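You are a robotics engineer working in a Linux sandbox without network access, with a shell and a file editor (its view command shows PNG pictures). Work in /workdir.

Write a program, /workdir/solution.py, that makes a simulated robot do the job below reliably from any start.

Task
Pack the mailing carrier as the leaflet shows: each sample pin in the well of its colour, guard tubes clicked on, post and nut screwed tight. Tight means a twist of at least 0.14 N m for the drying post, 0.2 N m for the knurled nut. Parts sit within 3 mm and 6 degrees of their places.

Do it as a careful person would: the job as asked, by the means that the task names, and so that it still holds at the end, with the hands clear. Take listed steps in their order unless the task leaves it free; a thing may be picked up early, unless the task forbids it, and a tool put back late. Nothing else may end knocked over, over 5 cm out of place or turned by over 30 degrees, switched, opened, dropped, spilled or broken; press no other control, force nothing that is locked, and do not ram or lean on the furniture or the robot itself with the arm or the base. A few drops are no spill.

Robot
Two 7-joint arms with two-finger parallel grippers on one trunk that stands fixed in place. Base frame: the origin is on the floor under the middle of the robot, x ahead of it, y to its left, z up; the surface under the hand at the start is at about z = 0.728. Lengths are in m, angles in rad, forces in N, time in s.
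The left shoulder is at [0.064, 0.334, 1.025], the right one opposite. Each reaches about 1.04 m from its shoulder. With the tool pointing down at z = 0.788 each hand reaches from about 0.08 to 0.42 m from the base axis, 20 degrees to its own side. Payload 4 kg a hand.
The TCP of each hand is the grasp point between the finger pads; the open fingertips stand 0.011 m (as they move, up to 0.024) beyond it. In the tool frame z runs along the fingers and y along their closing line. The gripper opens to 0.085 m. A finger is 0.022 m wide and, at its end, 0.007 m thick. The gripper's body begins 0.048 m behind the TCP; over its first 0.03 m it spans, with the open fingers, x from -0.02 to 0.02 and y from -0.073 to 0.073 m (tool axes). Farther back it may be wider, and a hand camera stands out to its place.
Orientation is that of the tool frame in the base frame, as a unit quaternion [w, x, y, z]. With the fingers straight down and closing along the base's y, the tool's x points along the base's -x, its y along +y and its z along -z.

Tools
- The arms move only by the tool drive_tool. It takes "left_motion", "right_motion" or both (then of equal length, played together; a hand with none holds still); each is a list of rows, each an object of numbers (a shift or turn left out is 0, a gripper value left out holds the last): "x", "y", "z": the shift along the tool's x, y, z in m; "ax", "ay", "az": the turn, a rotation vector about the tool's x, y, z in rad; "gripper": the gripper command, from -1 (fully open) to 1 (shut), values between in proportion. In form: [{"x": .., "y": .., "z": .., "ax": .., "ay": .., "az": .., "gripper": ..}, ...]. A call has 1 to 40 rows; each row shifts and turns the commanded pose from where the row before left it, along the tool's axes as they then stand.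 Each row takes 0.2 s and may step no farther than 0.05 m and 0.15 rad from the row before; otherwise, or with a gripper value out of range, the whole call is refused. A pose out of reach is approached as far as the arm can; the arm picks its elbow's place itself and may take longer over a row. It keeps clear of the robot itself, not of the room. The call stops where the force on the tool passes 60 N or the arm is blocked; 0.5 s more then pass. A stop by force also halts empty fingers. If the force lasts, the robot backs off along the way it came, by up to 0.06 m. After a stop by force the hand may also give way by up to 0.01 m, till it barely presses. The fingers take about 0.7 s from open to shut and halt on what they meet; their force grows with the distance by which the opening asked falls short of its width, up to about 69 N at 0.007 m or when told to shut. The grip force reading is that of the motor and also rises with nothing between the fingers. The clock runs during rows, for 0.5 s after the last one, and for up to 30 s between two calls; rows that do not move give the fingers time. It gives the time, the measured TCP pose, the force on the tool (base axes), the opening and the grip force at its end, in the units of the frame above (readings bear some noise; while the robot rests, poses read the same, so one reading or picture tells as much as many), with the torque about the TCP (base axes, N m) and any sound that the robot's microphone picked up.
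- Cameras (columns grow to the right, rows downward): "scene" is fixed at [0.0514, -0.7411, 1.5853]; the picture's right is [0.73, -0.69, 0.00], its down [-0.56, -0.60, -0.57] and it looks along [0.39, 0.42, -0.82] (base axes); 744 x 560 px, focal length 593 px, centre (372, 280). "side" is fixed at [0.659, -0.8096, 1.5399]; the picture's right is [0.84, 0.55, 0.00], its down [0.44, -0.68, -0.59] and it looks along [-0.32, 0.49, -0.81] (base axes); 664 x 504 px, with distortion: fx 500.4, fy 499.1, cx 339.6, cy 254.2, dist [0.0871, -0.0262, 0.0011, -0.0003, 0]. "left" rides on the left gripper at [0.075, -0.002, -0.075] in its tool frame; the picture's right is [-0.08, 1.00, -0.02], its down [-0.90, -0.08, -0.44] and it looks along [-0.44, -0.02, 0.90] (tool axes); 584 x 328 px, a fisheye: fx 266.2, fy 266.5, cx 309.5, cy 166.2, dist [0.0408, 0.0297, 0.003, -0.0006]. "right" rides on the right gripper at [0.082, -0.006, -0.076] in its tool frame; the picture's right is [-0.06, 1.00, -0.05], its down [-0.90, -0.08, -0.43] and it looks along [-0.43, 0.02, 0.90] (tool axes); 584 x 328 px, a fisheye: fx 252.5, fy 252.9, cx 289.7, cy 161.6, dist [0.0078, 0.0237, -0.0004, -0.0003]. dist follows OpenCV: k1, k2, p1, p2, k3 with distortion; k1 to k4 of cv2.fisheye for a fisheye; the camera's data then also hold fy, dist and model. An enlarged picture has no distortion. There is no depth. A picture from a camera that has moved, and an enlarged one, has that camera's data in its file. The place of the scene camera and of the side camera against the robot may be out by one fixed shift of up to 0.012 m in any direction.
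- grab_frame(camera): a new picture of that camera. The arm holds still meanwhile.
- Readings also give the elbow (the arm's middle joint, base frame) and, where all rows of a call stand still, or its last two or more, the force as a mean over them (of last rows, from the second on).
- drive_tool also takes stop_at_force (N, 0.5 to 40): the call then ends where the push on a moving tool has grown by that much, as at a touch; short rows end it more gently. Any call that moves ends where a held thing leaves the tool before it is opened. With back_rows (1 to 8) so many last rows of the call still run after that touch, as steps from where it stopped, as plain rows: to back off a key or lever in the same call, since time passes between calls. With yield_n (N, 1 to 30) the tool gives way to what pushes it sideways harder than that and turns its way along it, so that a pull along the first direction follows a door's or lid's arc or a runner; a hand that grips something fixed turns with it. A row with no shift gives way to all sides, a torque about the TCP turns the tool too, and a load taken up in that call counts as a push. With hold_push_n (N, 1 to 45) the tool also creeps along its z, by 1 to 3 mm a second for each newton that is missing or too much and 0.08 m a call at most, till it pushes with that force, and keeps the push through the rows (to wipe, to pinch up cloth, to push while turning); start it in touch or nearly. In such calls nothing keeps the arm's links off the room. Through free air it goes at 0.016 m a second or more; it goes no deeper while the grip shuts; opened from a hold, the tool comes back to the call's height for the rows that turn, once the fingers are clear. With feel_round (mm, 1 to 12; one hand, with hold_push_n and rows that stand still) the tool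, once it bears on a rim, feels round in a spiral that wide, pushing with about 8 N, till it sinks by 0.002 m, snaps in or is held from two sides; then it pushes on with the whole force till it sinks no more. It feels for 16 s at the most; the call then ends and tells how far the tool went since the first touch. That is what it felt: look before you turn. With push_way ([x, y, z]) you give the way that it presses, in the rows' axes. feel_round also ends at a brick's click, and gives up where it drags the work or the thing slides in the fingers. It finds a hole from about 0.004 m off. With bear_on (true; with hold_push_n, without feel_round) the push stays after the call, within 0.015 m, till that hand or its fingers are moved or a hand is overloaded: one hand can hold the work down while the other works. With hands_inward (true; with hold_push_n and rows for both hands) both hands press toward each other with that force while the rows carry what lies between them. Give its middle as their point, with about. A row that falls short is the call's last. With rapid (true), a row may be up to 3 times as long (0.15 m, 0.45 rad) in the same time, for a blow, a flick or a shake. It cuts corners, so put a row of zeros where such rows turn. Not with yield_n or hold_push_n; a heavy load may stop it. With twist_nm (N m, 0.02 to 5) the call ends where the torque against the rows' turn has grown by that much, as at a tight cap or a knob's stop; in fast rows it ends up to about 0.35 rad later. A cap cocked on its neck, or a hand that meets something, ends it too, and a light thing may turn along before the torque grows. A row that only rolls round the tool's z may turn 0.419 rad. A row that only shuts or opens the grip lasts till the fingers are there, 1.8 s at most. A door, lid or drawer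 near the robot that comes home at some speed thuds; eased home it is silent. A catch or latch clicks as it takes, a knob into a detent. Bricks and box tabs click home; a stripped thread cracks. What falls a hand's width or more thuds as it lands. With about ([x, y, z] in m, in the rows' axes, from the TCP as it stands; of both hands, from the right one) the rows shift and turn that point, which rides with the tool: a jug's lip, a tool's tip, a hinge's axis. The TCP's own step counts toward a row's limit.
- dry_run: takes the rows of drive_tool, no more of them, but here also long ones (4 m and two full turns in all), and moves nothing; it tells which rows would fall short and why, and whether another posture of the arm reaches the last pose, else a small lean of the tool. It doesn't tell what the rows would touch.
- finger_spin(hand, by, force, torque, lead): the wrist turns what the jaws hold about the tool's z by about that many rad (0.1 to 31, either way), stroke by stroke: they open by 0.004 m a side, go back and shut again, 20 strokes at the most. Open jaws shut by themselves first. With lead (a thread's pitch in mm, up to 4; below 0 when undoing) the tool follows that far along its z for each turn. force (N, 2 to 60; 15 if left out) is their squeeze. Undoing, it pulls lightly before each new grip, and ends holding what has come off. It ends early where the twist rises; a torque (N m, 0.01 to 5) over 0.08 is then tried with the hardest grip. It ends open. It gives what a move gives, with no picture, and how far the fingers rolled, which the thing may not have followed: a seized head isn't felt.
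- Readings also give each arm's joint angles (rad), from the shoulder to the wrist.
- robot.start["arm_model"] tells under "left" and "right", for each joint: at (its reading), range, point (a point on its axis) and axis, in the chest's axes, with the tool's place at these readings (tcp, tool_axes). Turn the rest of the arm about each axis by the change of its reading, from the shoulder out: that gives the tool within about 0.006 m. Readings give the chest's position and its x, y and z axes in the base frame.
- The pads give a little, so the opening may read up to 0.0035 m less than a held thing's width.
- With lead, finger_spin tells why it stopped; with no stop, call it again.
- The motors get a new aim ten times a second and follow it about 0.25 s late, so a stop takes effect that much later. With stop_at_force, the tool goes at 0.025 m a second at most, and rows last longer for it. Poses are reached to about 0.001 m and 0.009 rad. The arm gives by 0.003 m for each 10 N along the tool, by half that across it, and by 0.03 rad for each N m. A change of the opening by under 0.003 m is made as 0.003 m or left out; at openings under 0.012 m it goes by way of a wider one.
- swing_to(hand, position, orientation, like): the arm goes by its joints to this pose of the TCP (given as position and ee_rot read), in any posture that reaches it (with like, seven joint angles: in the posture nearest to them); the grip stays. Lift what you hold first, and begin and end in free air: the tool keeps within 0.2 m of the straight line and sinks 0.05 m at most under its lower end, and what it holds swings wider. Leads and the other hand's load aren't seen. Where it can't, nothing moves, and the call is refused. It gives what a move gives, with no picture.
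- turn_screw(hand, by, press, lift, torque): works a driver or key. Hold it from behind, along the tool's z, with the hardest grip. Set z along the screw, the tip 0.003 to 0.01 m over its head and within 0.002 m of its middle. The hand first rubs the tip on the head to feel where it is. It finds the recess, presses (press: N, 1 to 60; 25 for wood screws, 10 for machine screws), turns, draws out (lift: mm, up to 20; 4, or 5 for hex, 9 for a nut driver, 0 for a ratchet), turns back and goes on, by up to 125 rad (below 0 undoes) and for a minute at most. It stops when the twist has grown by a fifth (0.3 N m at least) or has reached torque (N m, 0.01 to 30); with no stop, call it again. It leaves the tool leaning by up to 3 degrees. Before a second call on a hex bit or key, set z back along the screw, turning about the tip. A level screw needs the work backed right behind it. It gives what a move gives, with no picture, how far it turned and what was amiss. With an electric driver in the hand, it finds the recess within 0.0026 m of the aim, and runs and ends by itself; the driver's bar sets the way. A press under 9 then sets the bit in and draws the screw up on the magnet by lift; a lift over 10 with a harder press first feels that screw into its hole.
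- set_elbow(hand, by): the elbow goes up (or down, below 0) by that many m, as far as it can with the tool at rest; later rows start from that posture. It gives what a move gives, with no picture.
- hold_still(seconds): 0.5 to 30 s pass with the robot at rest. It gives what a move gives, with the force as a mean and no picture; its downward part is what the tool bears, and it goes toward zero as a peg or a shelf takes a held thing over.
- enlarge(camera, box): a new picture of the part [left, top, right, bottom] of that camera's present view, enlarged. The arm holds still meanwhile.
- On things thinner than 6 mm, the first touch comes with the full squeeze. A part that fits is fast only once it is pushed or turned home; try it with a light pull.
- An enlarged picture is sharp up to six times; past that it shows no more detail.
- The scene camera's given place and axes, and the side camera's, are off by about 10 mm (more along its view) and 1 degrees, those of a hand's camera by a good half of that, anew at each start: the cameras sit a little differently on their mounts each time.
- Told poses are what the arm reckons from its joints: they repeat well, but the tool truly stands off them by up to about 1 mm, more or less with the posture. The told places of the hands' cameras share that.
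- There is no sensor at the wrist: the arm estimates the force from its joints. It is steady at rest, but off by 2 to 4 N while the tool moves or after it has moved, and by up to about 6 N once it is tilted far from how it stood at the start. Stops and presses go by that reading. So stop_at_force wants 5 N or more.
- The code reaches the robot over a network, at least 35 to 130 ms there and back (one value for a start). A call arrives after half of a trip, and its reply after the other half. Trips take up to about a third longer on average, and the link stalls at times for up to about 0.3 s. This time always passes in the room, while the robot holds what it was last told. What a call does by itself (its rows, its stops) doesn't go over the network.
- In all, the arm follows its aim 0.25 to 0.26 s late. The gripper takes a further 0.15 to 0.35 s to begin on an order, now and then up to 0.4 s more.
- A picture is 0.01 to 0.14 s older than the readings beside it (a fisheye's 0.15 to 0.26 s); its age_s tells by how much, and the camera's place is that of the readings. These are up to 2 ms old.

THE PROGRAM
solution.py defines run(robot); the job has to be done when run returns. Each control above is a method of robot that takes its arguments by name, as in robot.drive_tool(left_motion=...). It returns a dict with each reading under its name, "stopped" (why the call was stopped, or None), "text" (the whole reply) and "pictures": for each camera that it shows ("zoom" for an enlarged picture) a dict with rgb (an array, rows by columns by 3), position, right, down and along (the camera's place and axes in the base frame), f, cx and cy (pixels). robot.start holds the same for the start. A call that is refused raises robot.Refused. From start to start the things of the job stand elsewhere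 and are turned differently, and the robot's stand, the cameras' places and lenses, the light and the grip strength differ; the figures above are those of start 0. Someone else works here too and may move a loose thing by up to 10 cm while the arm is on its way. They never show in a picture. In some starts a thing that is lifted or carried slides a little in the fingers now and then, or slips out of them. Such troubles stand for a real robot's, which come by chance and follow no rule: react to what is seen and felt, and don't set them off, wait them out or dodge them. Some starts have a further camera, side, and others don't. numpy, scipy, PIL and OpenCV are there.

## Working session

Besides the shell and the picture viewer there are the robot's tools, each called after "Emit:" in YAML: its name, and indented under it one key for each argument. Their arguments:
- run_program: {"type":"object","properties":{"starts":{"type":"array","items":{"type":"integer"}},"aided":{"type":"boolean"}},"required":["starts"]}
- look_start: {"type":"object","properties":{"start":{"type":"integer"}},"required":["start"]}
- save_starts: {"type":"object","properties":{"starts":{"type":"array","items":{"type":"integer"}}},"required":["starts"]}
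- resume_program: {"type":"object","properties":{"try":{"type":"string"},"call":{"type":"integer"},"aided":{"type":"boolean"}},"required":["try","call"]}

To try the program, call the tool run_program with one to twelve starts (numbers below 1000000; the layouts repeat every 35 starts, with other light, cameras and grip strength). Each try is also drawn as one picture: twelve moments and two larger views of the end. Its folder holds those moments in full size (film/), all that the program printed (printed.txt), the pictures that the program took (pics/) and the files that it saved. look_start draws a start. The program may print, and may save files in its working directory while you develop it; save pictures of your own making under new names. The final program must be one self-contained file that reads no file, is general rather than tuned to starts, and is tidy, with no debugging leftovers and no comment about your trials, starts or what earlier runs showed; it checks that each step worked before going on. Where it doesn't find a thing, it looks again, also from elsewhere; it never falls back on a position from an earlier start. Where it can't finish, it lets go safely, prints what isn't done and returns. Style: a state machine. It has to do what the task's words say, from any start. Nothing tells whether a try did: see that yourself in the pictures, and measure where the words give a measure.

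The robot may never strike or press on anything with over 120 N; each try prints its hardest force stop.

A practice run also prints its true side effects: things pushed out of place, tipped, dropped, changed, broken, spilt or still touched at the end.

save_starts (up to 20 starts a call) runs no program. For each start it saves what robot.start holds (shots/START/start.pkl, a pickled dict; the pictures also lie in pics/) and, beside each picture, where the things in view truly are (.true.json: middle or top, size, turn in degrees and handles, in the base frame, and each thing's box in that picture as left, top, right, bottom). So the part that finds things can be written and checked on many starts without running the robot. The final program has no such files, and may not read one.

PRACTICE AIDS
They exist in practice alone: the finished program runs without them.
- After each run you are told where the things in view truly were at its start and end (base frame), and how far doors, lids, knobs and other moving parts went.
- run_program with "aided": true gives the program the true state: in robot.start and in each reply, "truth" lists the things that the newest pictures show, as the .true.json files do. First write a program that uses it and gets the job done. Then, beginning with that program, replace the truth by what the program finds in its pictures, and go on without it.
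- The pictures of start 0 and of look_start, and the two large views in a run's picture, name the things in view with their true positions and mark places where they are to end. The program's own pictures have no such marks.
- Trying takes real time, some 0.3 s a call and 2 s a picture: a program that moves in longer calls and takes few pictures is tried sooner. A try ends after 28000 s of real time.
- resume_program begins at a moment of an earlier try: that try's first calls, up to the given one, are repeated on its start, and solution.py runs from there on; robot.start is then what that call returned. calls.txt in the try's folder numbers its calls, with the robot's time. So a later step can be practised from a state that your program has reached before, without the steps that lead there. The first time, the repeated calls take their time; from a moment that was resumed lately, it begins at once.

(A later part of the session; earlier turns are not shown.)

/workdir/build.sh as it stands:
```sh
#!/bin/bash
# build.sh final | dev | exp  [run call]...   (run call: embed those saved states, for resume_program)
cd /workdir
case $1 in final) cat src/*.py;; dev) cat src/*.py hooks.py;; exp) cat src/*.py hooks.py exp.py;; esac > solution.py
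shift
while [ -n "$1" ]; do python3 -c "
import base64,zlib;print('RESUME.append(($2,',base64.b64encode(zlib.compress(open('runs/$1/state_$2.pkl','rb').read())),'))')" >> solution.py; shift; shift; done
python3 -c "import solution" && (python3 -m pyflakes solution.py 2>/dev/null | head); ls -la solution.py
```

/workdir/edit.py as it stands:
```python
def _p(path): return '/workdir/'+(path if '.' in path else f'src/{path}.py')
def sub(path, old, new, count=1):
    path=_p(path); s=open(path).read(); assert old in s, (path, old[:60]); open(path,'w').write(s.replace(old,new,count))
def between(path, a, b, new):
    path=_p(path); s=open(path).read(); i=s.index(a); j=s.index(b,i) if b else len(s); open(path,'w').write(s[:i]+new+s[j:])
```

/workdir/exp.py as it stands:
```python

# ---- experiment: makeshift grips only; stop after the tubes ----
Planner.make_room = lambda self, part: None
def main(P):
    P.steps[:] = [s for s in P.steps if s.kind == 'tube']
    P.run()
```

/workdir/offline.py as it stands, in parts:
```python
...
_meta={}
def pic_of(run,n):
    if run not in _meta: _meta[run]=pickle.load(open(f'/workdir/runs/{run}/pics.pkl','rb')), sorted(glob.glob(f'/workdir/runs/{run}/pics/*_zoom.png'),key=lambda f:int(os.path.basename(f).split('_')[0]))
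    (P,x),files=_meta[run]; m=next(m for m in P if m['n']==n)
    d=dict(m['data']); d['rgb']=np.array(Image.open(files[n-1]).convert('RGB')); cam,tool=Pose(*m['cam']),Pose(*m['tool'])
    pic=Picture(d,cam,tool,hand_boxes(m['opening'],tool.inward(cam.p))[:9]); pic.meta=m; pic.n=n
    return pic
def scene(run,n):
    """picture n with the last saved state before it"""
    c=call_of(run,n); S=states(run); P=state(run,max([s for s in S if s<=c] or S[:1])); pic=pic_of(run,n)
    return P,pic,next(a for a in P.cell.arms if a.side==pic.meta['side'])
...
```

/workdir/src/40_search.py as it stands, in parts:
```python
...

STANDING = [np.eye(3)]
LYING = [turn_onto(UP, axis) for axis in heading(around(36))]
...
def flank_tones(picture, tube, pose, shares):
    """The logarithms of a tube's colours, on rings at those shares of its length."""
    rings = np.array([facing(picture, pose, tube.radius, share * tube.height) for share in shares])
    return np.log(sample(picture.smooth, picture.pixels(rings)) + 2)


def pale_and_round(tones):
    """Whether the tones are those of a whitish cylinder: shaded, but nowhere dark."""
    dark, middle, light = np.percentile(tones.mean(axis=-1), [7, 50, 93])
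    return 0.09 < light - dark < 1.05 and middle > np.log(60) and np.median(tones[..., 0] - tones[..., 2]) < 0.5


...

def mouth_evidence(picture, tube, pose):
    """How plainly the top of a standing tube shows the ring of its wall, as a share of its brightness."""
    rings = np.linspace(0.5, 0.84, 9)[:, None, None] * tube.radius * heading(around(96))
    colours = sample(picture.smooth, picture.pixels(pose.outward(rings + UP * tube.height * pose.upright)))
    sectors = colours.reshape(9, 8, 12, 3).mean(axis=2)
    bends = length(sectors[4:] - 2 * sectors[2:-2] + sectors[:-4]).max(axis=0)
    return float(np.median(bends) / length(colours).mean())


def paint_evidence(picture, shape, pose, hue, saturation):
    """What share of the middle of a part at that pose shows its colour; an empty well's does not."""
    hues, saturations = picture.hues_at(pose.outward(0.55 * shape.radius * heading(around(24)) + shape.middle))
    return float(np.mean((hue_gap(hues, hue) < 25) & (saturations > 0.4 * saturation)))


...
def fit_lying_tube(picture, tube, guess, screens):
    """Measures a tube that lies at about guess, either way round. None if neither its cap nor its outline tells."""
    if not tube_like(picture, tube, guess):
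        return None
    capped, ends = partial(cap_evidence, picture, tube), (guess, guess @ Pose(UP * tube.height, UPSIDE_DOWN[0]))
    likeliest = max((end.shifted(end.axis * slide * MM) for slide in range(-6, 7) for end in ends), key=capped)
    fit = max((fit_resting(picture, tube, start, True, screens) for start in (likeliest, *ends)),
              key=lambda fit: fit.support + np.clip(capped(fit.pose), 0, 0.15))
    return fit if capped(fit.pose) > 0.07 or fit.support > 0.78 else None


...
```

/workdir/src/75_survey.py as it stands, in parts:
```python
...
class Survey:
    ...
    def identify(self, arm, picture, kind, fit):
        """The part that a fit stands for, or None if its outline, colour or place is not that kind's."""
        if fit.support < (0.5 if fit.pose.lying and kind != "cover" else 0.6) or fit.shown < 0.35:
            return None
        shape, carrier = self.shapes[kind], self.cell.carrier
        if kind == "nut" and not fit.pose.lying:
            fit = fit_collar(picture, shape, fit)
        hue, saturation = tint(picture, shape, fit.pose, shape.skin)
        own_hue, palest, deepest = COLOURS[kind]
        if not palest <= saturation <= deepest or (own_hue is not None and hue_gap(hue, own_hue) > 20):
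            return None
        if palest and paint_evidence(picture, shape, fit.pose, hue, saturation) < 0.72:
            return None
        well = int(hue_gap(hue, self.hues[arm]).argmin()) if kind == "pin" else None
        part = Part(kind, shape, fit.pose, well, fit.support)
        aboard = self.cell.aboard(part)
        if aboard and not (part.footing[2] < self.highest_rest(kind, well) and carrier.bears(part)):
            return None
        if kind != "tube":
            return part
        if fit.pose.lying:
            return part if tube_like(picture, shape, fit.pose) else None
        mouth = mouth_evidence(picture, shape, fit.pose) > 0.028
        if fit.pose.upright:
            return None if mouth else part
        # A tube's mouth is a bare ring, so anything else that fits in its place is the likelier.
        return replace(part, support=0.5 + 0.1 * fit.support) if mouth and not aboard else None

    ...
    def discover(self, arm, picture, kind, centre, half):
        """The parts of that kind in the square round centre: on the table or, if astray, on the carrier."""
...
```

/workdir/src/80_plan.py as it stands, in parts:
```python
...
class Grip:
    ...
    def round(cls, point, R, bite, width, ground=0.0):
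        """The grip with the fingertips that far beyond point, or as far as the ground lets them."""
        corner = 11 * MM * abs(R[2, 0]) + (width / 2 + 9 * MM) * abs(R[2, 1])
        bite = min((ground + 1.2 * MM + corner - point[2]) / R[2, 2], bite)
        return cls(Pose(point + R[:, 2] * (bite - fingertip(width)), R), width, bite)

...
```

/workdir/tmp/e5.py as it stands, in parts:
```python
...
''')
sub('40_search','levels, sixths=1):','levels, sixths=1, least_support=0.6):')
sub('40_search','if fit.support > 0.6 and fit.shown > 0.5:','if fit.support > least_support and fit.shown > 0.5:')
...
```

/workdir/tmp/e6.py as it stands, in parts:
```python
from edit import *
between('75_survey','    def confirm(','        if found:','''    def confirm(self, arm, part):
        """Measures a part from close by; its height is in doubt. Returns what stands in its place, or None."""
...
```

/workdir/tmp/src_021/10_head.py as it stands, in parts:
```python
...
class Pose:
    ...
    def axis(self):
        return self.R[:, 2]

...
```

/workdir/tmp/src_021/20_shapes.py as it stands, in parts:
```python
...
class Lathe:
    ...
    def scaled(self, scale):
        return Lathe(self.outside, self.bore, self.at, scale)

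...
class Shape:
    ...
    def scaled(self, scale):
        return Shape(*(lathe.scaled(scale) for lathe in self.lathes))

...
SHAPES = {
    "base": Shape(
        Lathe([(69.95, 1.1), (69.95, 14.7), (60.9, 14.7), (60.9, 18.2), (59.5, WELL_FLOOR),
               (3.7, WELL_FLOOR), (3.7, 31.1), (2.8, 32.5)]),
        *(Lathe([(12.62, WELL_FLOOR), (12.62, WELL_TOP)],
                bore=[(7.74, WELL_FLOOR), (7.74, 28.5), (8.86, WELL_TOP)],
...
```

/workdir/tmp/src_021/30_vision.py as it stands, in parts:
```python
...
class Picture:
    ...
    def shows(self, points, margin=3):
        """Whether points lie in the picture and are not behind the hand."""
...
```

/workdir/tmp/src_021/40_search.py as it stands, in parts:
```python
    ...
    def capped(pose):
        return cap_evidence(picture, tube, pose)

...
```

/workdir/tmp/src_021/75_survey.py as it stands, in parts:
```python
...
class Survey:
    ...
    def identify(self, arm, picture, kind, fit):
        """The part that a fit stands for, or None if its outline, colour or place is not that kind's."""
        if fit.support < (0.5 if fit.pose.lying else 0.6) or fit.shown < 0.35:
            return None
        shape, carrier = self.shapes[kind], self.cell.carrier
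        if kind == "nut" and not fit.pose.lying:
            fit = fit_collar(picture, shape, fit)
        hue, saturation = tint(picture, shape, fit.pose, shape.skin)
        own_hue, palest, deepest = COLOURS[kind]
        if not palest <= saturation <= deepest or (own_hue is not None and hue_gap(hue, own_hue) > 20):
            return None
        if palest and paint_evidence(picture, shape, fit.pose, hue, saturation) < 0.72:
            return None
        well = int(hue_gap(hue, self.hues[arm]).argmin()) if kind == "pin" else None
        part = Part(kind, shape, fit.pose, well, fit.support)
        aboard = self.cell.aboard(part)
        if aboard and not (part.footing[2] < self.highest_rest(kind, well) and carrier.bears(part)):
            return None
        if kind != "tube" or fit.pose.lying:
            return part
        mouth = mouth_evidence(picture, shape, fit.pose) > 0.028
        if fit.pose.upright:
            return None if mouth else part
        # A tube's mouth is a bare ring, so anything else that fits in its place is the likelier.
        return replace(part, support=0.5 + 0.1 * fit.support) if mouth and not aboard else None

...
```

```bash
cd /workdir && python - <<'EOF'
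from edit import *
between('40_search','def pale_and_round','def mouth_evidence','''def whitish(tones, curved):
    """Whether the tones are those of a pale surface, and shaded if it is to be a curved one."""
    dark, middle, light = np.percentile(tones.mean(axis=-1), [7, 50, 93])
    return 0.09 * curved <= light - dark < 1.05 and middle > np.log(60) and np.median(np.ptp(tones, axis=-1)) < 0.5


def tube_like(picture, tube, pose):
    return whitish(flank_tones(picture, tube, pose, (0.75, 0.6, 0.45, 0.3) if pose.lying else (0.94, 0.88)), pose.lying)


def cap_evidence(picture, tube, pose):
    """How much brighter and warmer than its clear body the cap of a lying tube shows."""
    tones = flank_tones(picture, tube, pose, (0.94, 0.88, 0.79, 0.68))
    glow = 2 * tones[..., 0] - tones[..., 2]
    return float(np.median(glow[:2].min(axis=0) - glow[2:].max(axis=0))) if whitish(tones[:2], True) else 0.0


''')
sub('40_search','np.clip(capped(fit.pose), 0, 0.15)','np.clip(capped(fit.pose), 0, 0.3)')
sub('40_search','capped(fit.pose) > 0.07 or','capped(fit.pose) > 0.1 or')
sub('75_survey','''        if kind != "tube":
            return part
        if fit.pose.lying:
            return part if tube_like(picture, shape, fit.pose) else None
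''','''        if kind != "tube" or fit.pose.lying:
            return part
''')
sub('75_survey','''        if palest and paint_evidence(picture, shape, fit.pose, hue, saturation) < 0.72:
            return None
''','''        if palest and paint_evidence(picture, shape, fit.pose, hue, saturation) < 0.72:
            return None
        if kind == "tube" and not tube_like(picture, shape, fit.pose):
            return None
''')
EOF
./build.sh dev >/dev/null; cat astray.py; cat > tmp/t30.py <<'EOF'
exec(open('/workdir/offline.py').read())
bad=tot=0
for run in sorted(os.path.basename(r) for p in ('012','013','014','015','016','017','018','019','020','021') for r in glob.glob(f'/workdir/runs/{p}_*')):
    try: pic_of(run,1)
    except Exception as e: continue
    x=_meta[run][0][1]; B={}
    if not x or 'fits' not in x: continue
    shape=SHAPES['tube'].scaled(x['scale'])
    for f in x['fits']:
        if f['by'] in ('approach','measure_fitted') and f['support']>0.6 and abs(f['lathes'][0][0][-1,1]-shape.height)<1e-4 and len(f['lathes'])==1 and f['support']>B.get(f['n'],{'support':0})['support']: B[f['n']]=f
    for n,f in B.items():
        try: pic=pic_of(run,n)
        except Exception: continue
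        tot+=1
        if not tube_like(pic,shape,Pose(*f['pose'])): bad+=1; print(run,n,f['by'],round(f['support'],2),f['pose'][0],f['pose'][1][:,2])
print(bad,tot)
run='021_start80'
for n in (47,50,78,189,223,249,251,253,256,259,261):
    P,pic,arm=scene(run,n); P.survey.fallen={'tube'} if n>240 else set(); t=time.time()
    print(n,[(np.round(p.middle*1e3).tolist(),round(p.pose.axis[2],1),round(p.support,2)) for p in P.survey.discover(arm,pic,'tube',pic.meta['point'],0.095) if p],round(time.time()-t,1))
EOF
sed -i '1a import time' tmp/t30.py; python tmp/t30.py
```

```text
import sys,re,glob,ast
for d in sorted(glob.glob('runs/'+sys.argv[1]+'*')):
    last={}
    for l in open(d+'/spy.txt'):
        m=re.match(r'(\d+) (\S+) (\S*) (drive_tool|swing_to|set_elbow) (l|r) .* p (\[[^\]]*\]).* q (\[[^\]]*\])(.*)',l)
        if not m: continue
        q=ast.literal_eval(m[7]); h=m[5]; p=last.get(h,q)
        bad=lambda q: abs(q[4])>1.8 or abs(q[2])>1.4
        cross=p[5]*q[5]<0
        if bad(q)!=bad(p) or (m[4]!='set_elbow' and 'out of reach' in m[8]) or m[4]=='swing_to' or (len(sys.argv)>2 and cross):
            print(d[5:],m[1],m[3],m[4][:5],h,p,'->',q,'X' if cross else '',m[8][40:150])
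        last[h]=q
018_start20 27 measure_fitted 0.94 [0.656 0.033 0.767] [-0.001  0.003  1.   ]
019_start20 22 measure_fitted 0.93 [0.656 0.033 0.767] [-0.001  0.004  1.   ]
020_start13 3 approach 0.88 [ 0.902 -0.151  0.751] [-1.     0.031  0.   ]
020_start13 22 measure_fitted 0.93 [0.588 0.037 0.783] [-0.001  0.003  1.   ]
4 643
47 [([403.0, -158.0, 748.0], np.float64(-0.0), 0.86), ([295.0, -247.0, 754.0], np.float64(-0.0), 0.86), ([265.0, -103.0, 743.0], np.float64(0.0), 0.93)] 2.1
50 [([295.0, -247.0, 753.0], np.float64(-0.0), 0.86)] 1.8
78 [] 1.4
189 [([289.0, 69.0, 741.0], np.float64(-0.0), 0.75)] 0.8
223 [([229.0, -331.0, 743.0], np.float64(-0.0), 0.81), ([294.0, -249.0, 753.0], np.float64(-0.0), 0.85)] 3.2
249 [] 2.9
251 [([259.0, -626.0, 766.0], np.float64(-1.0), 0.58)] 3.7
253 [] 3.4
256 [] 3.5
259 [([264.0, -629.0, 746.0], np.float64(-1.0), 0.58)] 7.0
261 [] 3.3
```

```bash
cd /workdir && python - <<'EOF'
from edit import *
sub('75_survey','''if kind == "tube" and not tube_like(''','''if kind == "tube" and fit.support < PLAIN_SUPPORT and not tube_like(''')
sub('40_search','fit.support > 0.78 else None','fit.support > PLAIN_SUPPORT else None')
sub('40_search','''STANDING = [np.eye(3)]''','''PLAIN_SUPPORT = 0.78  # an outline that fits this well needs no further evidence
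STANDING = [np.eye(3)]''')
EOF
for s in 70 72 74 76 77 78 79; do echo "== $s"; cut -c1-140 runs/021_start$s/printed.txt; done; python astray.py 021 | cut -c1-200 | head -20
```

```text
== 70
take: [390] the tube has shifted
the carrier is packed
sim 2502.7 calls 1328 real 4328 {'drive_tool': 2079, 'hold_still': 316, 'enlarge': 427, 'set_elbow': 22} cpu 687
== 72
take: [333] the tube has shifted
carry: [751] stopped in row 4 (right hand): the held thing left the tool; the commanded pose is now the measured one
carry: [1015] stopped in row 4 (right hand): the held thing left the tool; the commanded pose is now the measured one
the carrier is packed
sim 2031.7 calls 1224 real 3626 {'drive_tool': 1901, 'hold_still': 330, 'enlarge': 387, 'set_elbow': 13} cpu 409
== 74
carry: [412] stopped in row 5 (left hand): the held thing left the tool; the commanded pose is now the measured one
tighten: [1538] the nut does not get tight
the carrier is packed
sim 2785.1 calls 1689 real 5512 {'drive_tool': 3068, 'hold_still': 619, 'enlarge': 658, 'set_elbow': 23} cpu 575
== 76
the carrier is packed
sim 1974.9 calls 1278 real 3542 {'drive_tool': 1892, 'hold_still': 336, 'enlarge': 424, 'set_elbow': 9} cpu 368
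== 77
the carrier is packed
sim 2296.2 calls 1348 real 4380 {'drive_tool': 2008, 'hold_still': 361, 'enlarge': 547, 'set_elbow': 27} cpu 681
== 78
take: [508] the tube has shifted
tighten: [1420] the nut does not get tight
the carrier is packed
sim 2430.3 calls 1488 real 5073 {'drive_tool': 2888, 'set_elbow': 22, 'hold_still': 490, 'enlarge': 436} cpu 564
== 79
tighten: [1515] the nut does not get tight
tighten: [1946] the nut does not get tight
the carrier is packed
sim 3911.0 calls 2376 real 8649 {'drive_tool': 5398, 'set_elbow': 22, 'hold_still': 934, 'enlarge': 835} cpu 846
```

```bash
cd /workdir && ./build.sh dev && rm -rf tmp/src_025 && cp -r src tmp/src_025 && python -m pyflakes solution.py 2>&1 | head
```

```text
-rw-r--r-- 1 agent agent 117598 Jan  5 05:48 solution.py
python3.13: No module named pyflakes
```

Emit:
run_program:
  starts: [82,83,84,85,86,87,88,89,90,91,92,93]

```text
start 82: the program ran to its end; ended at 1996 s after 1230 calls; force stops 0; side effects: none; picture: runs/025_start82/film.png
truly, at the start (base frame, m): carrier base middle [0.567, -0.066, 0.754], turned -4.0 degrees; red sample pin middle [0.431, 0.222, 0.76], turned 66.0 degrees; yellow sample pin middle [0.69, 0.139, 0.76], turned -51.0 degrees; green sample pin middle [0.431, -0.016, 0.76], turned 66.0 degrees; blue sample pin middle [0.387, -0.025, 0.76], turned -11.0 degrees; orange sample pin middle [0.365, 0.144, 0.76], turned -1.0 degrees; purple sample pin middle [0.581, -0.172, 0.76], turned 12.0 degrees; carrier cover middle [0.575, -0.289, 0.784], turned -95.0 degrees; sealing washer middle [0.604, 0.22, 0.742], turned -134.0 degrees; guard tube middle [0.371, -0.074, 0.749], turned -15.0 degrees; guard tube middle [0.443, -0.372, 0.759], turned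 121.0 degrees; guard tube middle [0.669, -0.303, 0.749], turned -110.0 degrees; guard tube middle [0.337, -0.168, 0.749], turned -101.0 degrees; guard tube middle [0.399, -0.171, 0.759], turned 96.0 degrees; guard tube middle [0.47, -0.086, 0.749], turned -107.0 degrees; drying post middle [0.625, 0.148, 0.807], turned -113.0 degrees
truly, at the end (base frame, m): carrier base middle [0.569, -0.067, 0.754], turned -5.0 degrees; red sample pin middle [0.544, -0.103, 0.781], turned -76.0 degrees; yellow sample pin middle [0.588, -0.107, 0.781], turned -172.0 degrees; green sample pin middle [0.614, -0.071, 0.781], turned 85.0 degrees; blue sample pin middle [0.595, -0.03, 0.781], turned 9.0 degrees; orange sample pin middle [0.55, -0.026, 0.781], turned -22.0 degrees; purple sample pin middle [0.525, -0.063, 0.781], turned -48.0 degrees; carrier cover middle [0.569, -0.066, 0.799], turned -75.0 degrees; sealing washer middle [0.569, -0.067, 0.85], turned -74.0 degrees; guard tube middle [0.595, -0.03, 0.795], turned 83.0 degrees; guard tube middle [0.544, -0.103, 0.795], turned -177.0 degrees; guard tube middle [0.525, -0.063, 0.795], turned -149.0 degrees; guard tube middle [0.55, -0.026, 0.795], turned 117.0 degrees; guard tube middle [0.588, -0.107, 0.795], turned 42.0 degrees; guard tube middle [0.614, -0.071, 0.795], turned 12.0 degrees; drying post middle [0.569, -0.067, 0.812], turned -23.0 degrees
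take: [616] the tube has shifted
the carrier is packed
sim 1996.1 calls 1230 real 3529 {'drive_tool': 1894, 'set_elbow': 21, 'hold_still': 331, 'enlarge': 457} cpu 371

start 83: the program ran to its end; ended at 2128 s after 1379 calls; force stops 0; side effects: none; picture: runs/025_start83/film.png
truly, at the start (base frame, m): carrier base middle [0.633, 0.05, 0.756], turned 137.0 degrees; red sample pin middle [0.678, 0.208, 0.763], turned 84.0 degrees; yellow sample pin middle [0.515, 0.28, 0.763], turned -7.0 degrees; green sample pin middle [0.368, 0.148, 0.763], turned 82.0 degrees; blue sample pin middle [0.828, 0.109, 0.763], turned -30.0 degrees; orange sample pin middle [0.45, 0.011, 0.763], turned -176.0 degrees; purple sample pin middle [0.706, 0.166, 0.763], turned 30.0 degrees; carrier cover middle [0.812, -0.065, 0.788], turned -57.0 degrees; sealing washer middle [0.423, 0.051, 0.744], turned 24.0 degrees; guard tube middle [0.533, 0.006, 0.751], turned 57.0 degrees; guard tube middle [0.884, -0.15, 0.751], turned 178.0 degrees; guard tube middle [0.518, -0.087, 0.751], turned 143.0 degrees; guard tube middle [0.57, -0.116, 0.751], turned -35.0 degrees; guard tube middle [0.682, -0.203, 0.761], turned -90.0 degrees; guard tube middle [0.704, -0.304, 0.751], turned 177.0 degrees; drying post middle [0.622, 0.257, 0.812], turned 160.0 degrees
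truly, at the end (base frame, m): carrier base middle [0.644, 0.048, 0.756], turned 123.0 degrees; red sample pin middle [0.691, 0.05, 0.784], turned 33.0 degrees; yellow sample pin middle [0.665, 0.089, 0.784], turned -1.0 degrees; green sample pin middle [0.618, 0.087, 0.784], turned 88.0 degrees; blue sample pin middle [0.596, 0.045, 0.784], turned -64.0 degrees; orange sample pin middle [0.622, 0.005, 0.784], turned -130.0 degrees; purple sample pin middle [0.67, 0.008, 0.784], turned 55.0 degrees; carrier cover middle [0.644, 0.048, 0.804], turned -27.0 degrees; sealing washer middle [0.644, 0.047, 0.857], turned 33.0 degrees; guard tube middle [0.618, 0.087, 0.799], turned -157.0 degrees; guard tube middle [0.596, 0.045, 0.799], turned 92.0 degrees; guard tube middle [0.691, 0.05, 0.799], turned -130.0 degrees; guard tube middle [0.67, 0.008, 0.799], turned -130.0 degrees; guard tube middle [0.665, 0.089, 0.799], turned -83.0 degrees; guard tube middle [0.622, 0.005, 0.799], turned -137.0 degrees; drying post middle [0.644, 0.048, 0.817], turned -33.0 degrees
take: [448] the fingers met something
the carrier is packed
sim 2128.0 calls 1379 real 3969 {'drive_tool': 1959, 'hold_still': 380, 'enlarge': 590, 'set_elbow': 26} cpu 487

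start 84: the program ran to its end; ended at 1935 s after 1245 calls; force stops 0; side effects: none; picture: runs/025_start84/film.png
truly, at the start (base frame, m): carrier base middle [0.59, -0.058, 0.744], turned -104.0 degrees; red sample pin middle [0.435, 0.244, 0.75], turned 73.0 degrees; yellow sample pin middle [0.379, -0.081, 0.75], turned -160.0 degrees; green sample pin middle [0.471, -0.027, 0.75], turned -136.0 degrees; blue sample pin middle [0.576, 0.242, 0.75], turned 27.0 degrees; orange sample pin middle [0.49, 0.12, 0.756], turned 136.0 degrees; purple sample pin middle [0.495, 0.261, 0.75], turned -20.0 degrees; carrier cover middle [0.575, -0.217, 0.775], turned 10.0 degrees; sealing washer middle [0.36, 0.144, 0.732], turned -40.0 degrees; guard tube middle [0.398, -0.284, 0.749], turned -47.0 degrees; guard tube middle [0.561, -0.352, 0.739], turned 148.0 degrees; guard tube middle [0.31, -0.173, 0.739], turned 34.0 degrees; guard tube middle [0.327, -0.062, 0.739], turned -178.0 degrees; guard tube middle [0.384, 0.055, 0.739], turned 14.0 degrees; guard tube middle [0.324, -0.277, 0.739], turned -12.0 degrees; drying post middle [0.618, 0.167, 0.799], turned 135.0 degrees
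truly, at the end (base frame, m): carrier base middle [0.593, -0.051, 0.744], turned -120.0 degrees; red sample pin middle [0.57, -0.011, 0.772], turned -160.0 degrees; yellow sample pin middle [0.547, -0.051, 0.772], turned 164.0 degrees; green sample pin middle [0.57, -0.092, 0.772], turned -72.0 degrees; blue sample pin middle [0.616, -0.091, 0.772], turned 152.0 degrees; orange sample pin middle [0.64, -0.051, 0.772], turned 80.0 degrees; purple sample pin middle [0.616, -0.011, 0.772], turned -75.0 degrees; carrier cover middle [0.593, -0.051, 0.791], turned 17.0 degrees; sealing washer middle [0.593, -0.051, 0.843], turned -13.0 degrees; guard tube middle [0.616, -0.011, 0.786], turned -104.0 degrees; guard tube middle [0.547, -0.051, 0.786], turned 31.0 degrees; guard tube middle [0.57, -0.092, 0.786], turned 78.0 degrees; guard tube middle [0.616, -0.091, 0.786], turned -174.0 degrees; guard tube middle [0.64, -0.051, 0.786], turned 22.0 degrees; guard tube middle [0.57, -0.011, 0.786], turned 115.0 degrees; drying post middle [0.593, -0.051, 0.804], turned 156.0 degrees
take: [365] the tube has shifted
the carrier is packed
sim 1935.2 calls 1245 real 3560 {'drive_tool': 1925, 'hold_still': 347, 'enlarge': 461, 'set_elbow': 25} cpu 349

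start 85: the program ran to its end; ended at 1977 s after 1225 calls; force stops 0; side effects: none; picture: runs/025_start85/film.png
truly, at the start (base frame, m): carrier base middle [0.601, -0.049, 0.747], turned -59.0 degrees; red sample pin middle [0.529, 0.24, 0.753], turned -141.0 degrees; yellow sample pin middle [0.688, 0.063, 0.753], turned -118.0 degrees; green sample pin middle [0.491, -0.064, 0.753], turned -65.0 degrees; blue sample pin middle [0.348, 0.084, 0.753], turned -99.0 degrees; orange sample pin middle [0.41, 0.165, 0.753], turned -28.0 degrees; purple sample pin middle [0.562, 0.278, 0.753], turned 97.0 degrees; carrier cover middle [0.793, -0.138, 0.778], turned -54.0 degrees; sealing washer middle [0.388, 0.117, 0.734], turned -45.0 degrees; guard tube middle [0.516, -0.235, 0.741], turned -14.0 degrees; guard tube middle [0.694, -0.421, 0.741], turned -158.0 degrees; guard tube middle [0.494, -0.187, 0.741], turned 0.0 degrees; guard tube middle [0.771, 0.011, 0.741], turned 20.0 degrees; guard tube middle [0.64, -0.359, 0.741], turned -37.0 degrees; guard tube middle [0.804, -0.22, 0.741], turned 82.0 degrees; drying post middle [0.556, 0.101, 0.802], turned -14.0 degrees
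truly, at the end (base frame, m): carrier base middle [0.605, -0.045, 0.747], turned -68.0 degrees; red sample pin middle [0.558, -0.038, 0.775], turned 110.0 degrees; yellow sample pin middle [0.576, -0.082, 0.775], turned -127.0 degrees; green sample pin middle [0.623, -0.089, 0.775], turned -15.0 degrees; blue sample pin middle [0.652, -0.051, 0.775], turned -148.0 degrees; orange sample pin middle [0.634, -0.008, 0.775], turned -138.0 degrees; purple sample pin middle [0.587, -0.001, 0.775], turned 108.0 degrees; carrier cover middle [0.605, -0.045, 0.794], turned -38.0 degrees; sealing washer middle [0.605, -0.045, 0.848], turned -169.0 degrees; guard tube middle [0.652, -0.051, 0.79], turned -83.0 degrees; guard tube middle [0.623, -0.089, 0.79], turned -117.0 degrees; guard tube middle [0.634, -0.008, 0.79], turned -90.0 degrees; guard tube middle [0.587, -0.001, 0.79], turned 179.0 degrees; guard tube middle [0.576, -0.082, 0.79], turned -127.0 degrees; guard tube middle [0.558, -0.038, 0.79], turned -74.0 degrees; drying post middle [0.605, -0.045, 0.808], turned -50.0 degrees
take: [533] the fingers met something
the carrier is packed
sim 1977.4 calls 1225 real 3633 {'drive_tool': 1925, 'hold_still': 369, 'enlarge': 454, 'set_elbow': 27} cpu 369

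start 86: the program ran to its end; ended at 1886 s after 1188 calls; force stops 0; side effects: none; picture: runs/025_start86/film.png
truly, at the start (base frame, m): carrier base middle [0.589, 0.135, 0.743], turned -46.0 degrees; red sample pin middle [0.453, 0.073, 0.749], turned -70.0 degrees; yellow sample pin middle [0.429, -0.041, 0.749], turned 158.0 degrees; green sample pin middle [0.271, 0.144, 0.749], turned -175.0 degrees; blue sample pin middle [0.486, 0.03, 0.749], turned -73.0 degrees; orange sample pin middle [0.539, -0.002, 0.749], turned -45.0 degrees; purple sample pin middle [0.577, 0.294, 0.749], turned -108.0 degrees; carrier cover middle [0.733, -0.007, 0.774], turned -55.0 degrees; sealing washer middle [0.366, 0.056, 0.73], turned 135.0 degrees; guard tube middle [0.395, 0.032, 0.738], turned 5.0 degrees; guard tube middle [0.786, -0.133, 0.738], turned 13.0 degrees; guard tube middle [0.602, -0.211, 0.738], turned 92.0 degrees; guard tube middle [0.499, -0.134, 0.738], turned -161.0 degrees; guard tube middle [0.732, 0.114, 0.738], turned 20.0 degrees; guard tube middle [0.731, -0.238, 0.738], turned 18.0 degrees; drying post middle [0.497, 0.279, 0.797], turned -84.0 degrees
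truly, at the end (base frame, m): carrier base middle [0.593, 0.134, 0.743], turned -49.0 degrees; red sample pin middle [0.548, 0.125, 0.77], turned -72.0 degrees; yellow sample pin middle [0.578, 0.09, 0.77], turned 155.0 degrees; green sample pin middle [0.624, 0.099, 0.77], turned -58.0 degrees; blue sample pin middle [0.638, 0.142, 0.77], turned -75.0 degrees; orange sample pin middle [0.608, 0.177, 0.77], turned 12.0 degrees; purple sample pin middle [0.562, 0.168, 0.77], turned -70.0 degrees; carrier cover middle [0.593, 0.133, 0.789], turned -56.0 degrees; sealing washer middle [0.593, 0.133, 0.842], turned -107.0 degrees; guard tube middle [0.578, 0.09, 0.785], turned -77.0 degrees; guard tube middle [0.562, 0.168, 0.785], turned -44.0 degrees; guard tube middle [0.624, 0.099, 0.785], turned -110.0 degrees; guard tube middle [0.638, 0.142, 0.785], turned -83.0 degrees; guard tube middle [0.548, 0.125, 0.785], turned -113.0 degrees; guard tube middle [0.608, 0.177, 0.785], turned -19.0 degrees; drying post middle [0.593, 0.134, 0.802], turned 135.0 degrees
the carrier is packed
sim 1885.7 calls 1188 real 3410 {'drive_tool': 1864, 'set_elbow': 18, 'hold_still': 330, 'enlarge': 427} cpu 325

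start 87: the program ran to its end; ended at 1742 s after 1163 calls; force stops 0; side effects: none; picture: runs/025_start87/film.png
truly, at the start (base frame, m): carrier base middle [0.599, -0.005, 0.737], turned 27.0 degrees; red sample pin middle [0.338, 0.103, 0.744], turned -11.0 degrees; yellow sample pin middle [0.519, 0.328, 0.744], turned 89.0 degrees; green sample pin middle [0.415, 0.308, 0.744], turned -177.0 degrees; blue sample pin middle [0.531, 0.139, 0.744], turned 99.0 degrees; orange sample pin middle [0.345, 0.294, 0.744], turned -25.0 degrees; purple sample pin middle [0.674, 0.245, 0.744], turned -36.0 degrees; carrier cover middle [0.629, -0.191, 0.768], turned -91.0 degrees; sealing washer middle [0.384, 0.039, 0.725], turned -91.0 degrees; guard tube middle [0.353, -0.29, 0.732], turned 127.0 degrees; guard tube middle [0.369, -0.188, 0.732], turned 118.0 degrees; guard tube middle [0.489, -0.017, 0.732], turned -50.0 degrees; guard tube middle [0.411, 0.018, 0.732], turned 14.0 degrees; guard tube middle [0.461, 0.06, 0.732], turned -20.0 degrees; guard tube middle [0.469, -0.23, 0.741], turned -129.0 degrees; drying post middle [0.6, 0.248, 0.792], turned 125.0 degrees
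truly, at the end (base frame, m): carrier base middle [0.605, -0.005, 0.737], turned 21.0 degrees; red sample pin middle [0.597, -0.051, 0.765], turned -17.0 degrees; yellow sample pin middle [0.641, -0.034, 0.765], turned 102.0 degrees; green sample pin middle [0.648, 0.012, 0.765], turned 58.0 degrees; blue sample pin middle [0.612, 0.041, 0.765], turned 34.0 degrees; orange sample pin middle [0.568, 0.024, 0.765], turned -11.0 degrees; purple sample pin middle [0.562, -0.021, 0.765], turned -103.0 degrees; carrier cover middle [0.605, -0.005, 0.784], turned -71.0 degrees; sealing washer middle [0.604, -0.005, 0.836], turned -115.0 degrees; guard tube middle [0.597, -0.051, 0.779], turned -179.0 degrees; guard tube middle [0.562, -0.021, 0.779], turned -48.0 degrees; guard tube middle [0.612, 0.041, 0.779], turned -15.0 degrees; guard tube middle [0.568, 0.024, 0.779], turned -132.0 degrees; guard tube middle [0.648, 0.012, 0.779], turned -157.0 degrees; guard tube middle [0.641, -0.034, 0.779], turned 162.0 degrees; drying post middle [0.605, -0.005, 0.797], turned -83.0 degrees
carry: [372] stopped in row 14 (right hand): the held thing left the tool; the commanded pose is now the measured one
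the carrier is packed
sim 1741.6 calls 1163 real 3131 {'drive_tool': 1678, 'set_elbow': 21, 'hold_still': 317, 'enlarge': 399} cpu 299

start 88: the program ran to its end; ended at 2094 s after 1242 calls; force stops 0; side effects: none; picture: runs/025_start88/film.png
truly, at the start (base frame, m): carrier base middle [0.629, 0.042, 0.748], turned 48.0 degrees; red sample pin middle [0.512, 0.319, 0.755], turned 118.0 degrees; yellow sample pin middle [0.644, 0.234, 0.755], turned 73.0 degrees; green sample pin middle [0.678, 0.2, 0.755], turned -14.0 degrees; blue sample pin middle [0.584, 0.156, 0.755], turned 78.0 degrees; orange sample pin middle [0.475, 0.008, 0.755], turned 117.0 degrees; purple sample pin middle [0.549, -0.163, 0.755], turned -30.0 degrees; carrier cover middle [0.817, -0.016, 0.78], turned -42.0 degrees; sealing washer middle [0.339, 0.048, 0.736], turned -56.0 degrees; guard tube middle [0.724, 0.14, 0.743], turned 155.0 degrees; guard tube middle [0.865, -0.145, 0.743], turned -64.0 degrees; guard tube middle [0.58, -0.095, 0.743], turned 79.0 degrees; guard tube middle [0.648, -0.045, 0.743], turned 125.0 degrees; guard tube middle [0.521, -0.107, 0.743], turned -54.0 degrees; guard tube middle [0.74, -0.261, 0.752], turned 69.0 degrees; drying post middle [0.53, 0.231, 0.803], turned 175.0 degrees
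truly, at the end (base frame, m): carrier base middle [0.63, 0.041, 0.748], turned 48.0 degrees; red sample pin middle [0.644, -0.003, 0.776], turned 78.0 degrees; yellow sample pin middle [0.676, 0.031, 0.776], turned 13.0 degrees; green sample pin middle [0.661, 0.076, 0.776], turned 6.0 degrees; blue sample pin middle [0.616, 0.085, 0.776], turned 98.0 degrees; orange sample pin middle [0.585, 0.051, 0.776], turned -162.0 degrees; purple sample pin middle [0.599, 0.007, 0.776], turned -69.0 degrees; carrier cover middle [0.631, 0.041, 0.795], turned -42.0 degrees; sealing washer middle [0.63, 0.041, 0.848], turned -116.0 degrees; guard tube middle [0.676, 0.031, 0.791], turned -86.0 degrees; guard tube middle [0.585, 0.051, 0.791], turned -147.0 degrees; guard tube middle [0.644, -0.003, 0.791], turned -121.0 degrees; guard tube middle [0.616, 0.085, 0.791], turned 103.0 degrees; guard tube middle [0.661, 0.076, 0.791], turned -175.0 degrees; guard tube middle [0.599, 0.007, 0.791], turned -121.0 degrees; drying post middle [0.63, 0.041, 0.808], turned 29.0 degrees
take: [160] the pin has shifted
the carrier is packed
sim 2093.8 calls 1242 real 4070 {'drive_tool': 2033, 'hold_still': 365, 'enlarge': 499, 'set_elbow': 20} cpu 595

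start 89: the program ran to its end; ended at 1849 s after 1144 calls; force stops 0; side effects: none; picture: runs/025_start89/film.png
truly, at the start (base frame, m): carrier base middle [0.653, -0.005, 0.738], turned -85.0 degrees; red sample pin middle [0.613, 0.312, 0.744], turned 139.0 degrees; yellow sample pin middle [0.526, 0.305, 0.744], turned 90.0 degrees; green sample pin middle [0.423, 0.155, 0.744], turned -142.0 degrees; blue sample pin middle [0.375, 0.237, 0.744], turned 161.0 degrees; orange sample pin middle [0.424, -0.031, 0.744], turned 25.0 degrees; purple sample pin middle [0.62, 0.117, 0.744], turned -11.0 degrees; carrier cover middle [0.663, -0.245, 0.769], turned -80.0 degrees; sealing washer middle [0.403, 0.025, 0.726], turned -104.0 degrees; guard tube middle [0.453, -0.242, 0.743], turned -175.0 degrees; guard tube middle [0.497, -0.1, 0.743], turned 78.0 degrees; guard tube middle [0.503, -0.218, 0.743], turned -74.0 degrees; guard tube middle [0.383, -0.109, 0.733], turned 114.0 degrees; guard tube middle [0.41, -0.29, 0.733], turned -2.0 degrees; guard tube middle [0.455, 0.024, 0.733], turned 162.0 degrees; drying post middle [0.665, 0.239, 0.792], turned -8.0 degrees
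truly, at the end (base frame, m): carrier base middle [0.654, -0.004, 0.738], turned -85.0 degrees; red sample pin middle [0.612, 0.016, 0.765], turned 78.0 degrees; yellow sample pin middle [0.616, -0.03, 0.765], turned 110.0 degrees; green sample pin middle [0.658, -0.05, 0.765], turned -143.0 degrees; blue sample pin middle [0.696, -0.024, 0.765], turned 121.0 degrees; orange sample pin middle [0.692, 0.022, 0.765], turned 85.0 degrees; purple sample pin middle [0.65, 0.042, 0.765], turned -32.0 degrees; carrier cover middle [0.653, -0.005, 0.784], turned -61.0 degrees; sealing washer middle [0.654, -0.005, 0.837], turned -165.0 degrees; guard tube middle [0.65, 0.042, 0.78], turned 82.0 degrees; guard tube middle [0.696, -0.024, 0.78], turned -161.0 degrees; guard tube middle [0.692, 0.022, 0.78], turned -118.0 degrees; guard tube middle [0.658, -0.05, 0.78], turned -104.0 degrees; guard tube middle [0.616, -0.03, 0.78], turned 80.0 degrees; guard tube middle [0.612, 0.016, 0.78], turned -99.0 degrees; drying post middle [0.654, -0.004, 0.798], turned 127.0 degrees
the carrier is packed
sim 1848.5 calls 1144 real 3370 {'drive_tool': 1812, 'set_elbow': 14, 'hold_still': 321, 'enlarge': 435} cpu 337

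start 90: the program ran to its end; ended at 1917 s after 1244 calls; force stops 0; side effects: none; picture: runs/025_start90/film.png
truly, at the start (base frame, m): carrier base middle [0.701, 0.038, 0.74], turned 127.0 degrees; red sample pin middle [0.564, -0.047, 0.747], turned 116.0 degrees; yellow sample pin middle [0.522, 0.283, 0.747], turned -113.0 degrees; green sample pin middle [0.373, 0.059, 0.747], turned 79.0 degrees; blue sample pin middle [0.675, 0.152, 0.747], turned 65.0 degrees; orange sample pin middle [0.494, -0.09, 0.747], turned 52.0 degrees; purple sample pin middle [0.444, -0.037, 0.747], turned 164.0 degrees; carrier cover middle [0.826, -0.088, 0.772], turned -44.0 degrees; sealing washer middle [0.597, -0.079, 0.728], turned -101.0 degrees; guard tube middle [0.896, -0.223, 0.735], turned 134.0 degrees; guard tube middle [0.64, -0.262, 0.735], turned -28.0 degrees; guard tube middle [0.933, -0.149, 0.735], turned -65.0 degrees; guard tube middle [0.525, -0.129, 0.735], turned 125.0 degrees; guard tube middle [0.481, 0.216, 0.735], turned 100.0 degrees; guard tube middle [0.655, -0.076, 0.735], turned -69.0 degrees; drying post middle [0.598, 0.183, 0.796], turned -55.0 degrees
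truly, at the end (base frame, m): carrier base middle [0.706, 0.041, 0.74], turned 113.0 degrees; red sample pin middle [0.753, 0.036, 0.768], turned 126.0 degrees; yellow sample pin middle [0.734, 0.079, 0.768], turned -146.0 degrees; green sample pin middle [0.687, 0.084, 0.768], turned 24.0 degrees; blue sample pin middle [0.659, 0.046, 0.768], turned 53.0 degrees; orange sample pin middle [0.678, 0.003, 0.768], turned 39.0 degrees; purple sample pin middle [0.725, -0.002, 0.768], turned -169.0 degrees; carrier cover middle [0.706, 0.04, 0.788], turned -22.0 degrees; sealing washer middle [0.707, 0.04, 0.841], turned -130.0 degrees; guard tube middle [0.687, 0.084, 0.783], turned 40.0 degrees; guard tube middle [0.678, 0.003, 0.783], turned -141.0 degrees; guard tube middle [0.659, 0.046, 0.783], turned -95.0 degrees; guard tube middle [0.725, -0.002, 0.783], turned -128.0 degrees; guard tube middle [0.734, 0.079, 0.783], turned 167.0 degrees; guard tube middle [0.753, 0.036, 0.783], turned -174.0 degrees; drying post middle [0.706, 0.041, 0.801], turned 67.0 degrees
approach: [304] the pin is not where it was
carry: [638] stopped in row 4 (left hand): the held thing left the tool; the commanded pose is now the measured one
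the carrier is packed
sim 1916.9 calls 1244 real 3340 {'drive_tool': 1796, 'set_elbow': 20, 'hold_still': 289, 'enlarge': 430} cpu 354

start 91: the program ran to its end; ended at 1967 s after 1218 calls; force stops 0; side effects: none; picture: runs/025_start91/film.png
truly, at the start (base frame, m): carrier base middle [0.599, -0.071, 0.736], turned -41.0 degrees; red sample pin middle [0.68, -0.152, 0.743], turned -20.0 degrees; yellow sample pin middle [0.471, -0.104, 0.743], turned 172.0 degrees; green sample pin middle [0.436, -0.16, 0.743], turned -112.0 degrees; blue sample pin middle [0.717, -0.207, 0.743], turned -86.0 degrees; orange sample pin middle [0.512, -0.268, 0.743], turned 116.0 degrees; purple sample pin middle [0.397, 0.1, 0.743], turned -122.0 degrees; carrier cover middle [0.863, -0.203, 0.767], turned -59.0 degrees; sealing washer middle [0.318, 0.051, 0.724], turned -8.0 degrees; guard tube middle [0.704, 0.019, 0.731], turned 119.0 degrees; guard tube middle [0.538, -0.195, 0.731], turned -87.0 degrees; guard tube middle [0.726, -0.29, 0.741], turned 37.0 degrees; guard tube middle [0.749, -0.156, 0.731], turned 128.0 degrees; guard tube middle [0.568, -0.23, 0.731], turned -172.0 degrees; guard tube middle [0.661, -0.352, 0.741], turned -160.0 degrees; drying post middle [0.531, 0.075, 0.789], turned -9.0 degrees
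truly, at the end (base frame, m): carrier base middle [0.602, -0.068, 0.736], turned -47.0 degrees; red sample pin middle [0.559, -0.078, 0.763], turned 14.0 degrees; yellow sample pin middle [0.589, -0.111, 0.763], turned 26.0 degrees; green sample pin middle [0.633, -0.101, 0.763], turned -98.0 degrees; blue sample pin middle [0.646, -0.058, 0.763], turned -113.0 degrees; orange sample pin middle [0.615, -0.025, 0.763], turned 109.0 degrees; purple sample pin middle [0.572, -0.035, 0.763], turned 171.0 degrees; carrier cover middle [0.602, -0.069, 0.782], turned -41.0 degrees; sealing washer middle [0.603, -0.068, 0.832], turned -50.0 degrees; guard tube middle [0.572, -0.035, 0.777], turned 108.0 degrees; guard tube middle [0.646, -0.058, 0.777], turned 127.0 degrees; guard tube middle [0.615, -0.025, 0.777], turned -120.0 degrees; guard tube middle [0.559, -0.078, 0.777], turned -129.0 degrees; guard tube middle [0.633, -0.101, 0.777], turned -24.0 degrees; guard tube middle [0.589, -0.111, 0.777], turned -149.0 degrees; drying post middle [0.602, -0.068, 0.794], turned -23.0 degrees
carry: [632] stopped in row 4 (right hand): the held thing left the tool; the commanded pose is now the measured one
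the carrier is packed
sim 1966.8 calls 1218 real 3594 {'drive_tool': 1898, 'hold_still': 341, 'enlarge': 416, 'set_elbow': 21} cpu 423

start 92: the program ran to its end; ended at 1983 s after 1208 calls; force stops 0; side effects: none; picture: runs/025_start92/film.png
truly, at the start (base frame, m): carrier base middle [0.646, 0.119, 0.744], turned 102.0 degrees; red sample pin middle [0.463, -0.003, 0.75], turned -167.0 degrees; yellow sample pin middle [0.481, -0.124, 0.75], turned -117.0 degrees; green sample pin middle [0.56, 0.013, 0.75], turned 55.0 degrees; blue sample pin middle [0.274, 0.151, 0.75], turned -160.0 degrees; orange sample pin middle [0.455, -0.067, 0.75], turned 47.0 degrees; purple sample pin middle [0.584, 0.277, 0.75], turned -108.0 degrees; carrier cover middle [0.811, -0.059, 0.774], turned -166.0 degrees; sealing washer middle [0.418, -0.042, 0.731], turned -139.0 degrees; guard tube middle [0.578, -0.212, 0.739], turned 168.0 degrees; guard tube middle [0.516, -0.046, 0.739], turned -83.0 degrees; guard tube middle [0.714, -0.205, 0.749], turned -106.0 degrees; guard tube middle [0.407, 0.052, 0.739], turned 30.0 degrees; guard tube middle [0.631, -0.097, 0.749], turned 171.0 degrees; guard tube middle [0.496, 0.05, 0.739], turned -7.0 degrees; drying post middle [0.5, 0.246, 0.797], turned -63.0 degrees
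truly, at the end (base frame, m): carrier base middle [0.648, 0.118, 0.744], turned 102.0 degrees; red sample pin middle [0.691, 0.104, 0.771], turned -66.0 degrees; yellow sample pin middle [0.682, 0.148, 0.771], turned -158.0 degrees; green sample pin middle [0.639, 0.162, 0.771], turned 15.0 degrees; blue sample pin middle [0.605, 0.132, 0.771], turned 178.0 degrees; orange sample pin middle [0.614, 0.088, 0.771], turned 66.0 degrees; purple sample pin middle [0.657, 0.073, 0.771], turned -128.0 degrees; carrier cover middle [0.648, 0.118, 0.789], turned -149.0 degrees; sealing washer middle [0.648, 0.118, 0.84], turned -140.0 degrees; guard tube middle [0.639, 0.162, 0.785], turned 148.0 degrees; guard tube middle [0.682, 0.148, 0.785], turned 97.0 degrees; guard tube middle [0.605, 0.132, 0.785], turned -48.0 degrees; guard tube middle [0.657, 0.073, 0.785], turned -166.0 degrees; guard tube middle [0.614, 0.088, 0.785], turned -127.0 degrees; guard tube middle [0.691, 0.104, 0.785], turned -167.0 degrees; drying post middle [0.648, 0.118, 0.802], turned 70.0 degrees
take: [466] the tube has shifted
the carrier is packed
sim 1982.6 calls 1208 real 3610 {'drive_tool': 1925, 'set_elbow': 16, 'hold_still': 343, 'enlarge': 437} cpu 438

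start 93: the program ran to its end; ended at 1929 s after 1244 calls; force stops 0; side effects: none; picture: runs/025_start93/film.png
truly, at the start (base frame, m): carrier base middle [0.622, 0.105, 0.756], turned -31.0 degrees; red sample pin middle [0.643, 0.278, 0.762], turned -15.0 degrees; yellow sample pin middle [0.385, 0.217, 0.762], turned -4.0 degrees; green sample pin middle [0.462, 0.047, 0.762], turned -23.0 degrees; blue sample pin middle [0.417, 0.26, 0.762], turned 158.0 degrees; orange sample pin middle [0.361, 0.053, 0.762], turned 28.0 degrees; purple sample pin middle [0.537, 0.356, 0.762], turned 69.0 degrees; carrier cover middle [0.772, -0.038, 0.786], turned -48.0 degrees; sealing washer middle [0.587, -0.21, 0.744], turned 130.0 degrees; guard tube middle [0.508, -0.066, 0.751], turned -123.0 degrees; guard tube middle [0.846, 0.037, 0.751], turned 40.0 degrees; guard tube middle [0.659, -0.312, 0.751], turned -4.0 degrees; guard tube middle [0.704, -0.287, 0.761], turned -74.0 degrees; guard tube middle [0.724, 0.139, 0.751], turned 146.0 degrees; guard tube middle [0.769, -0.211, 0.761], turned 77.0 degrees; drying post middle [0.545, 0.238, 0.809], turned -68.0 degrees
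truly, at the end (base frame, m): carrier base middle [0.634, 0.111, 0.756], turned -51.0 degrees; red sample pin middle [0.59, 0.103, 0.783], turned -135.0 degrees; yellow sample pin middle [0.618, 0.069, 0.783], turned 16.0 degrees; green sample pin middle [0.662, 0.076, 0.783], turned -4.0 degrees; blue sample pin middle [0.678, 0.118, 0.783], turned 158.0 degrees; orange sample pin middle [0.649, 0.152, 0.783], turned 48.0 degrees; purple sample pin middle [0.606, 0.145, 0.783], turned 10.0 degrees; carrier cover middle [0.634, 0.111, 0.801], turned -48.0 degrees; sealing washer middle [0.634, 0.111, 0.851], turned 135.0 degrees; guard tube middle [0.678, 0.118, 0.797], turned 37.0 degrees; guard tube middle [0.59, 0.103, 0.797], turned 78.0 degrees; guard tube middle [0.649, 0.152, 0.797], turned -45.0 degrees; guard tube middle [0.662, 0.076, 0.797], turned -176.0 degrees; guard tube middle [0.618, 0.069, 0.797], turned -173.0 degrees; guard tube middle [0.606, 0.145, 0.797], turned -152.0 degrees; drying post middle [0.634, 0.111, 0.814], turned 72.0 degrees
the carrier is packed
sim 1928.7 calls 1244 real 3483 {'drive_tool': 1851, 'set_elbow': 12, 'hold_still': 309, 'enlarge': 434} cpu 375
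```

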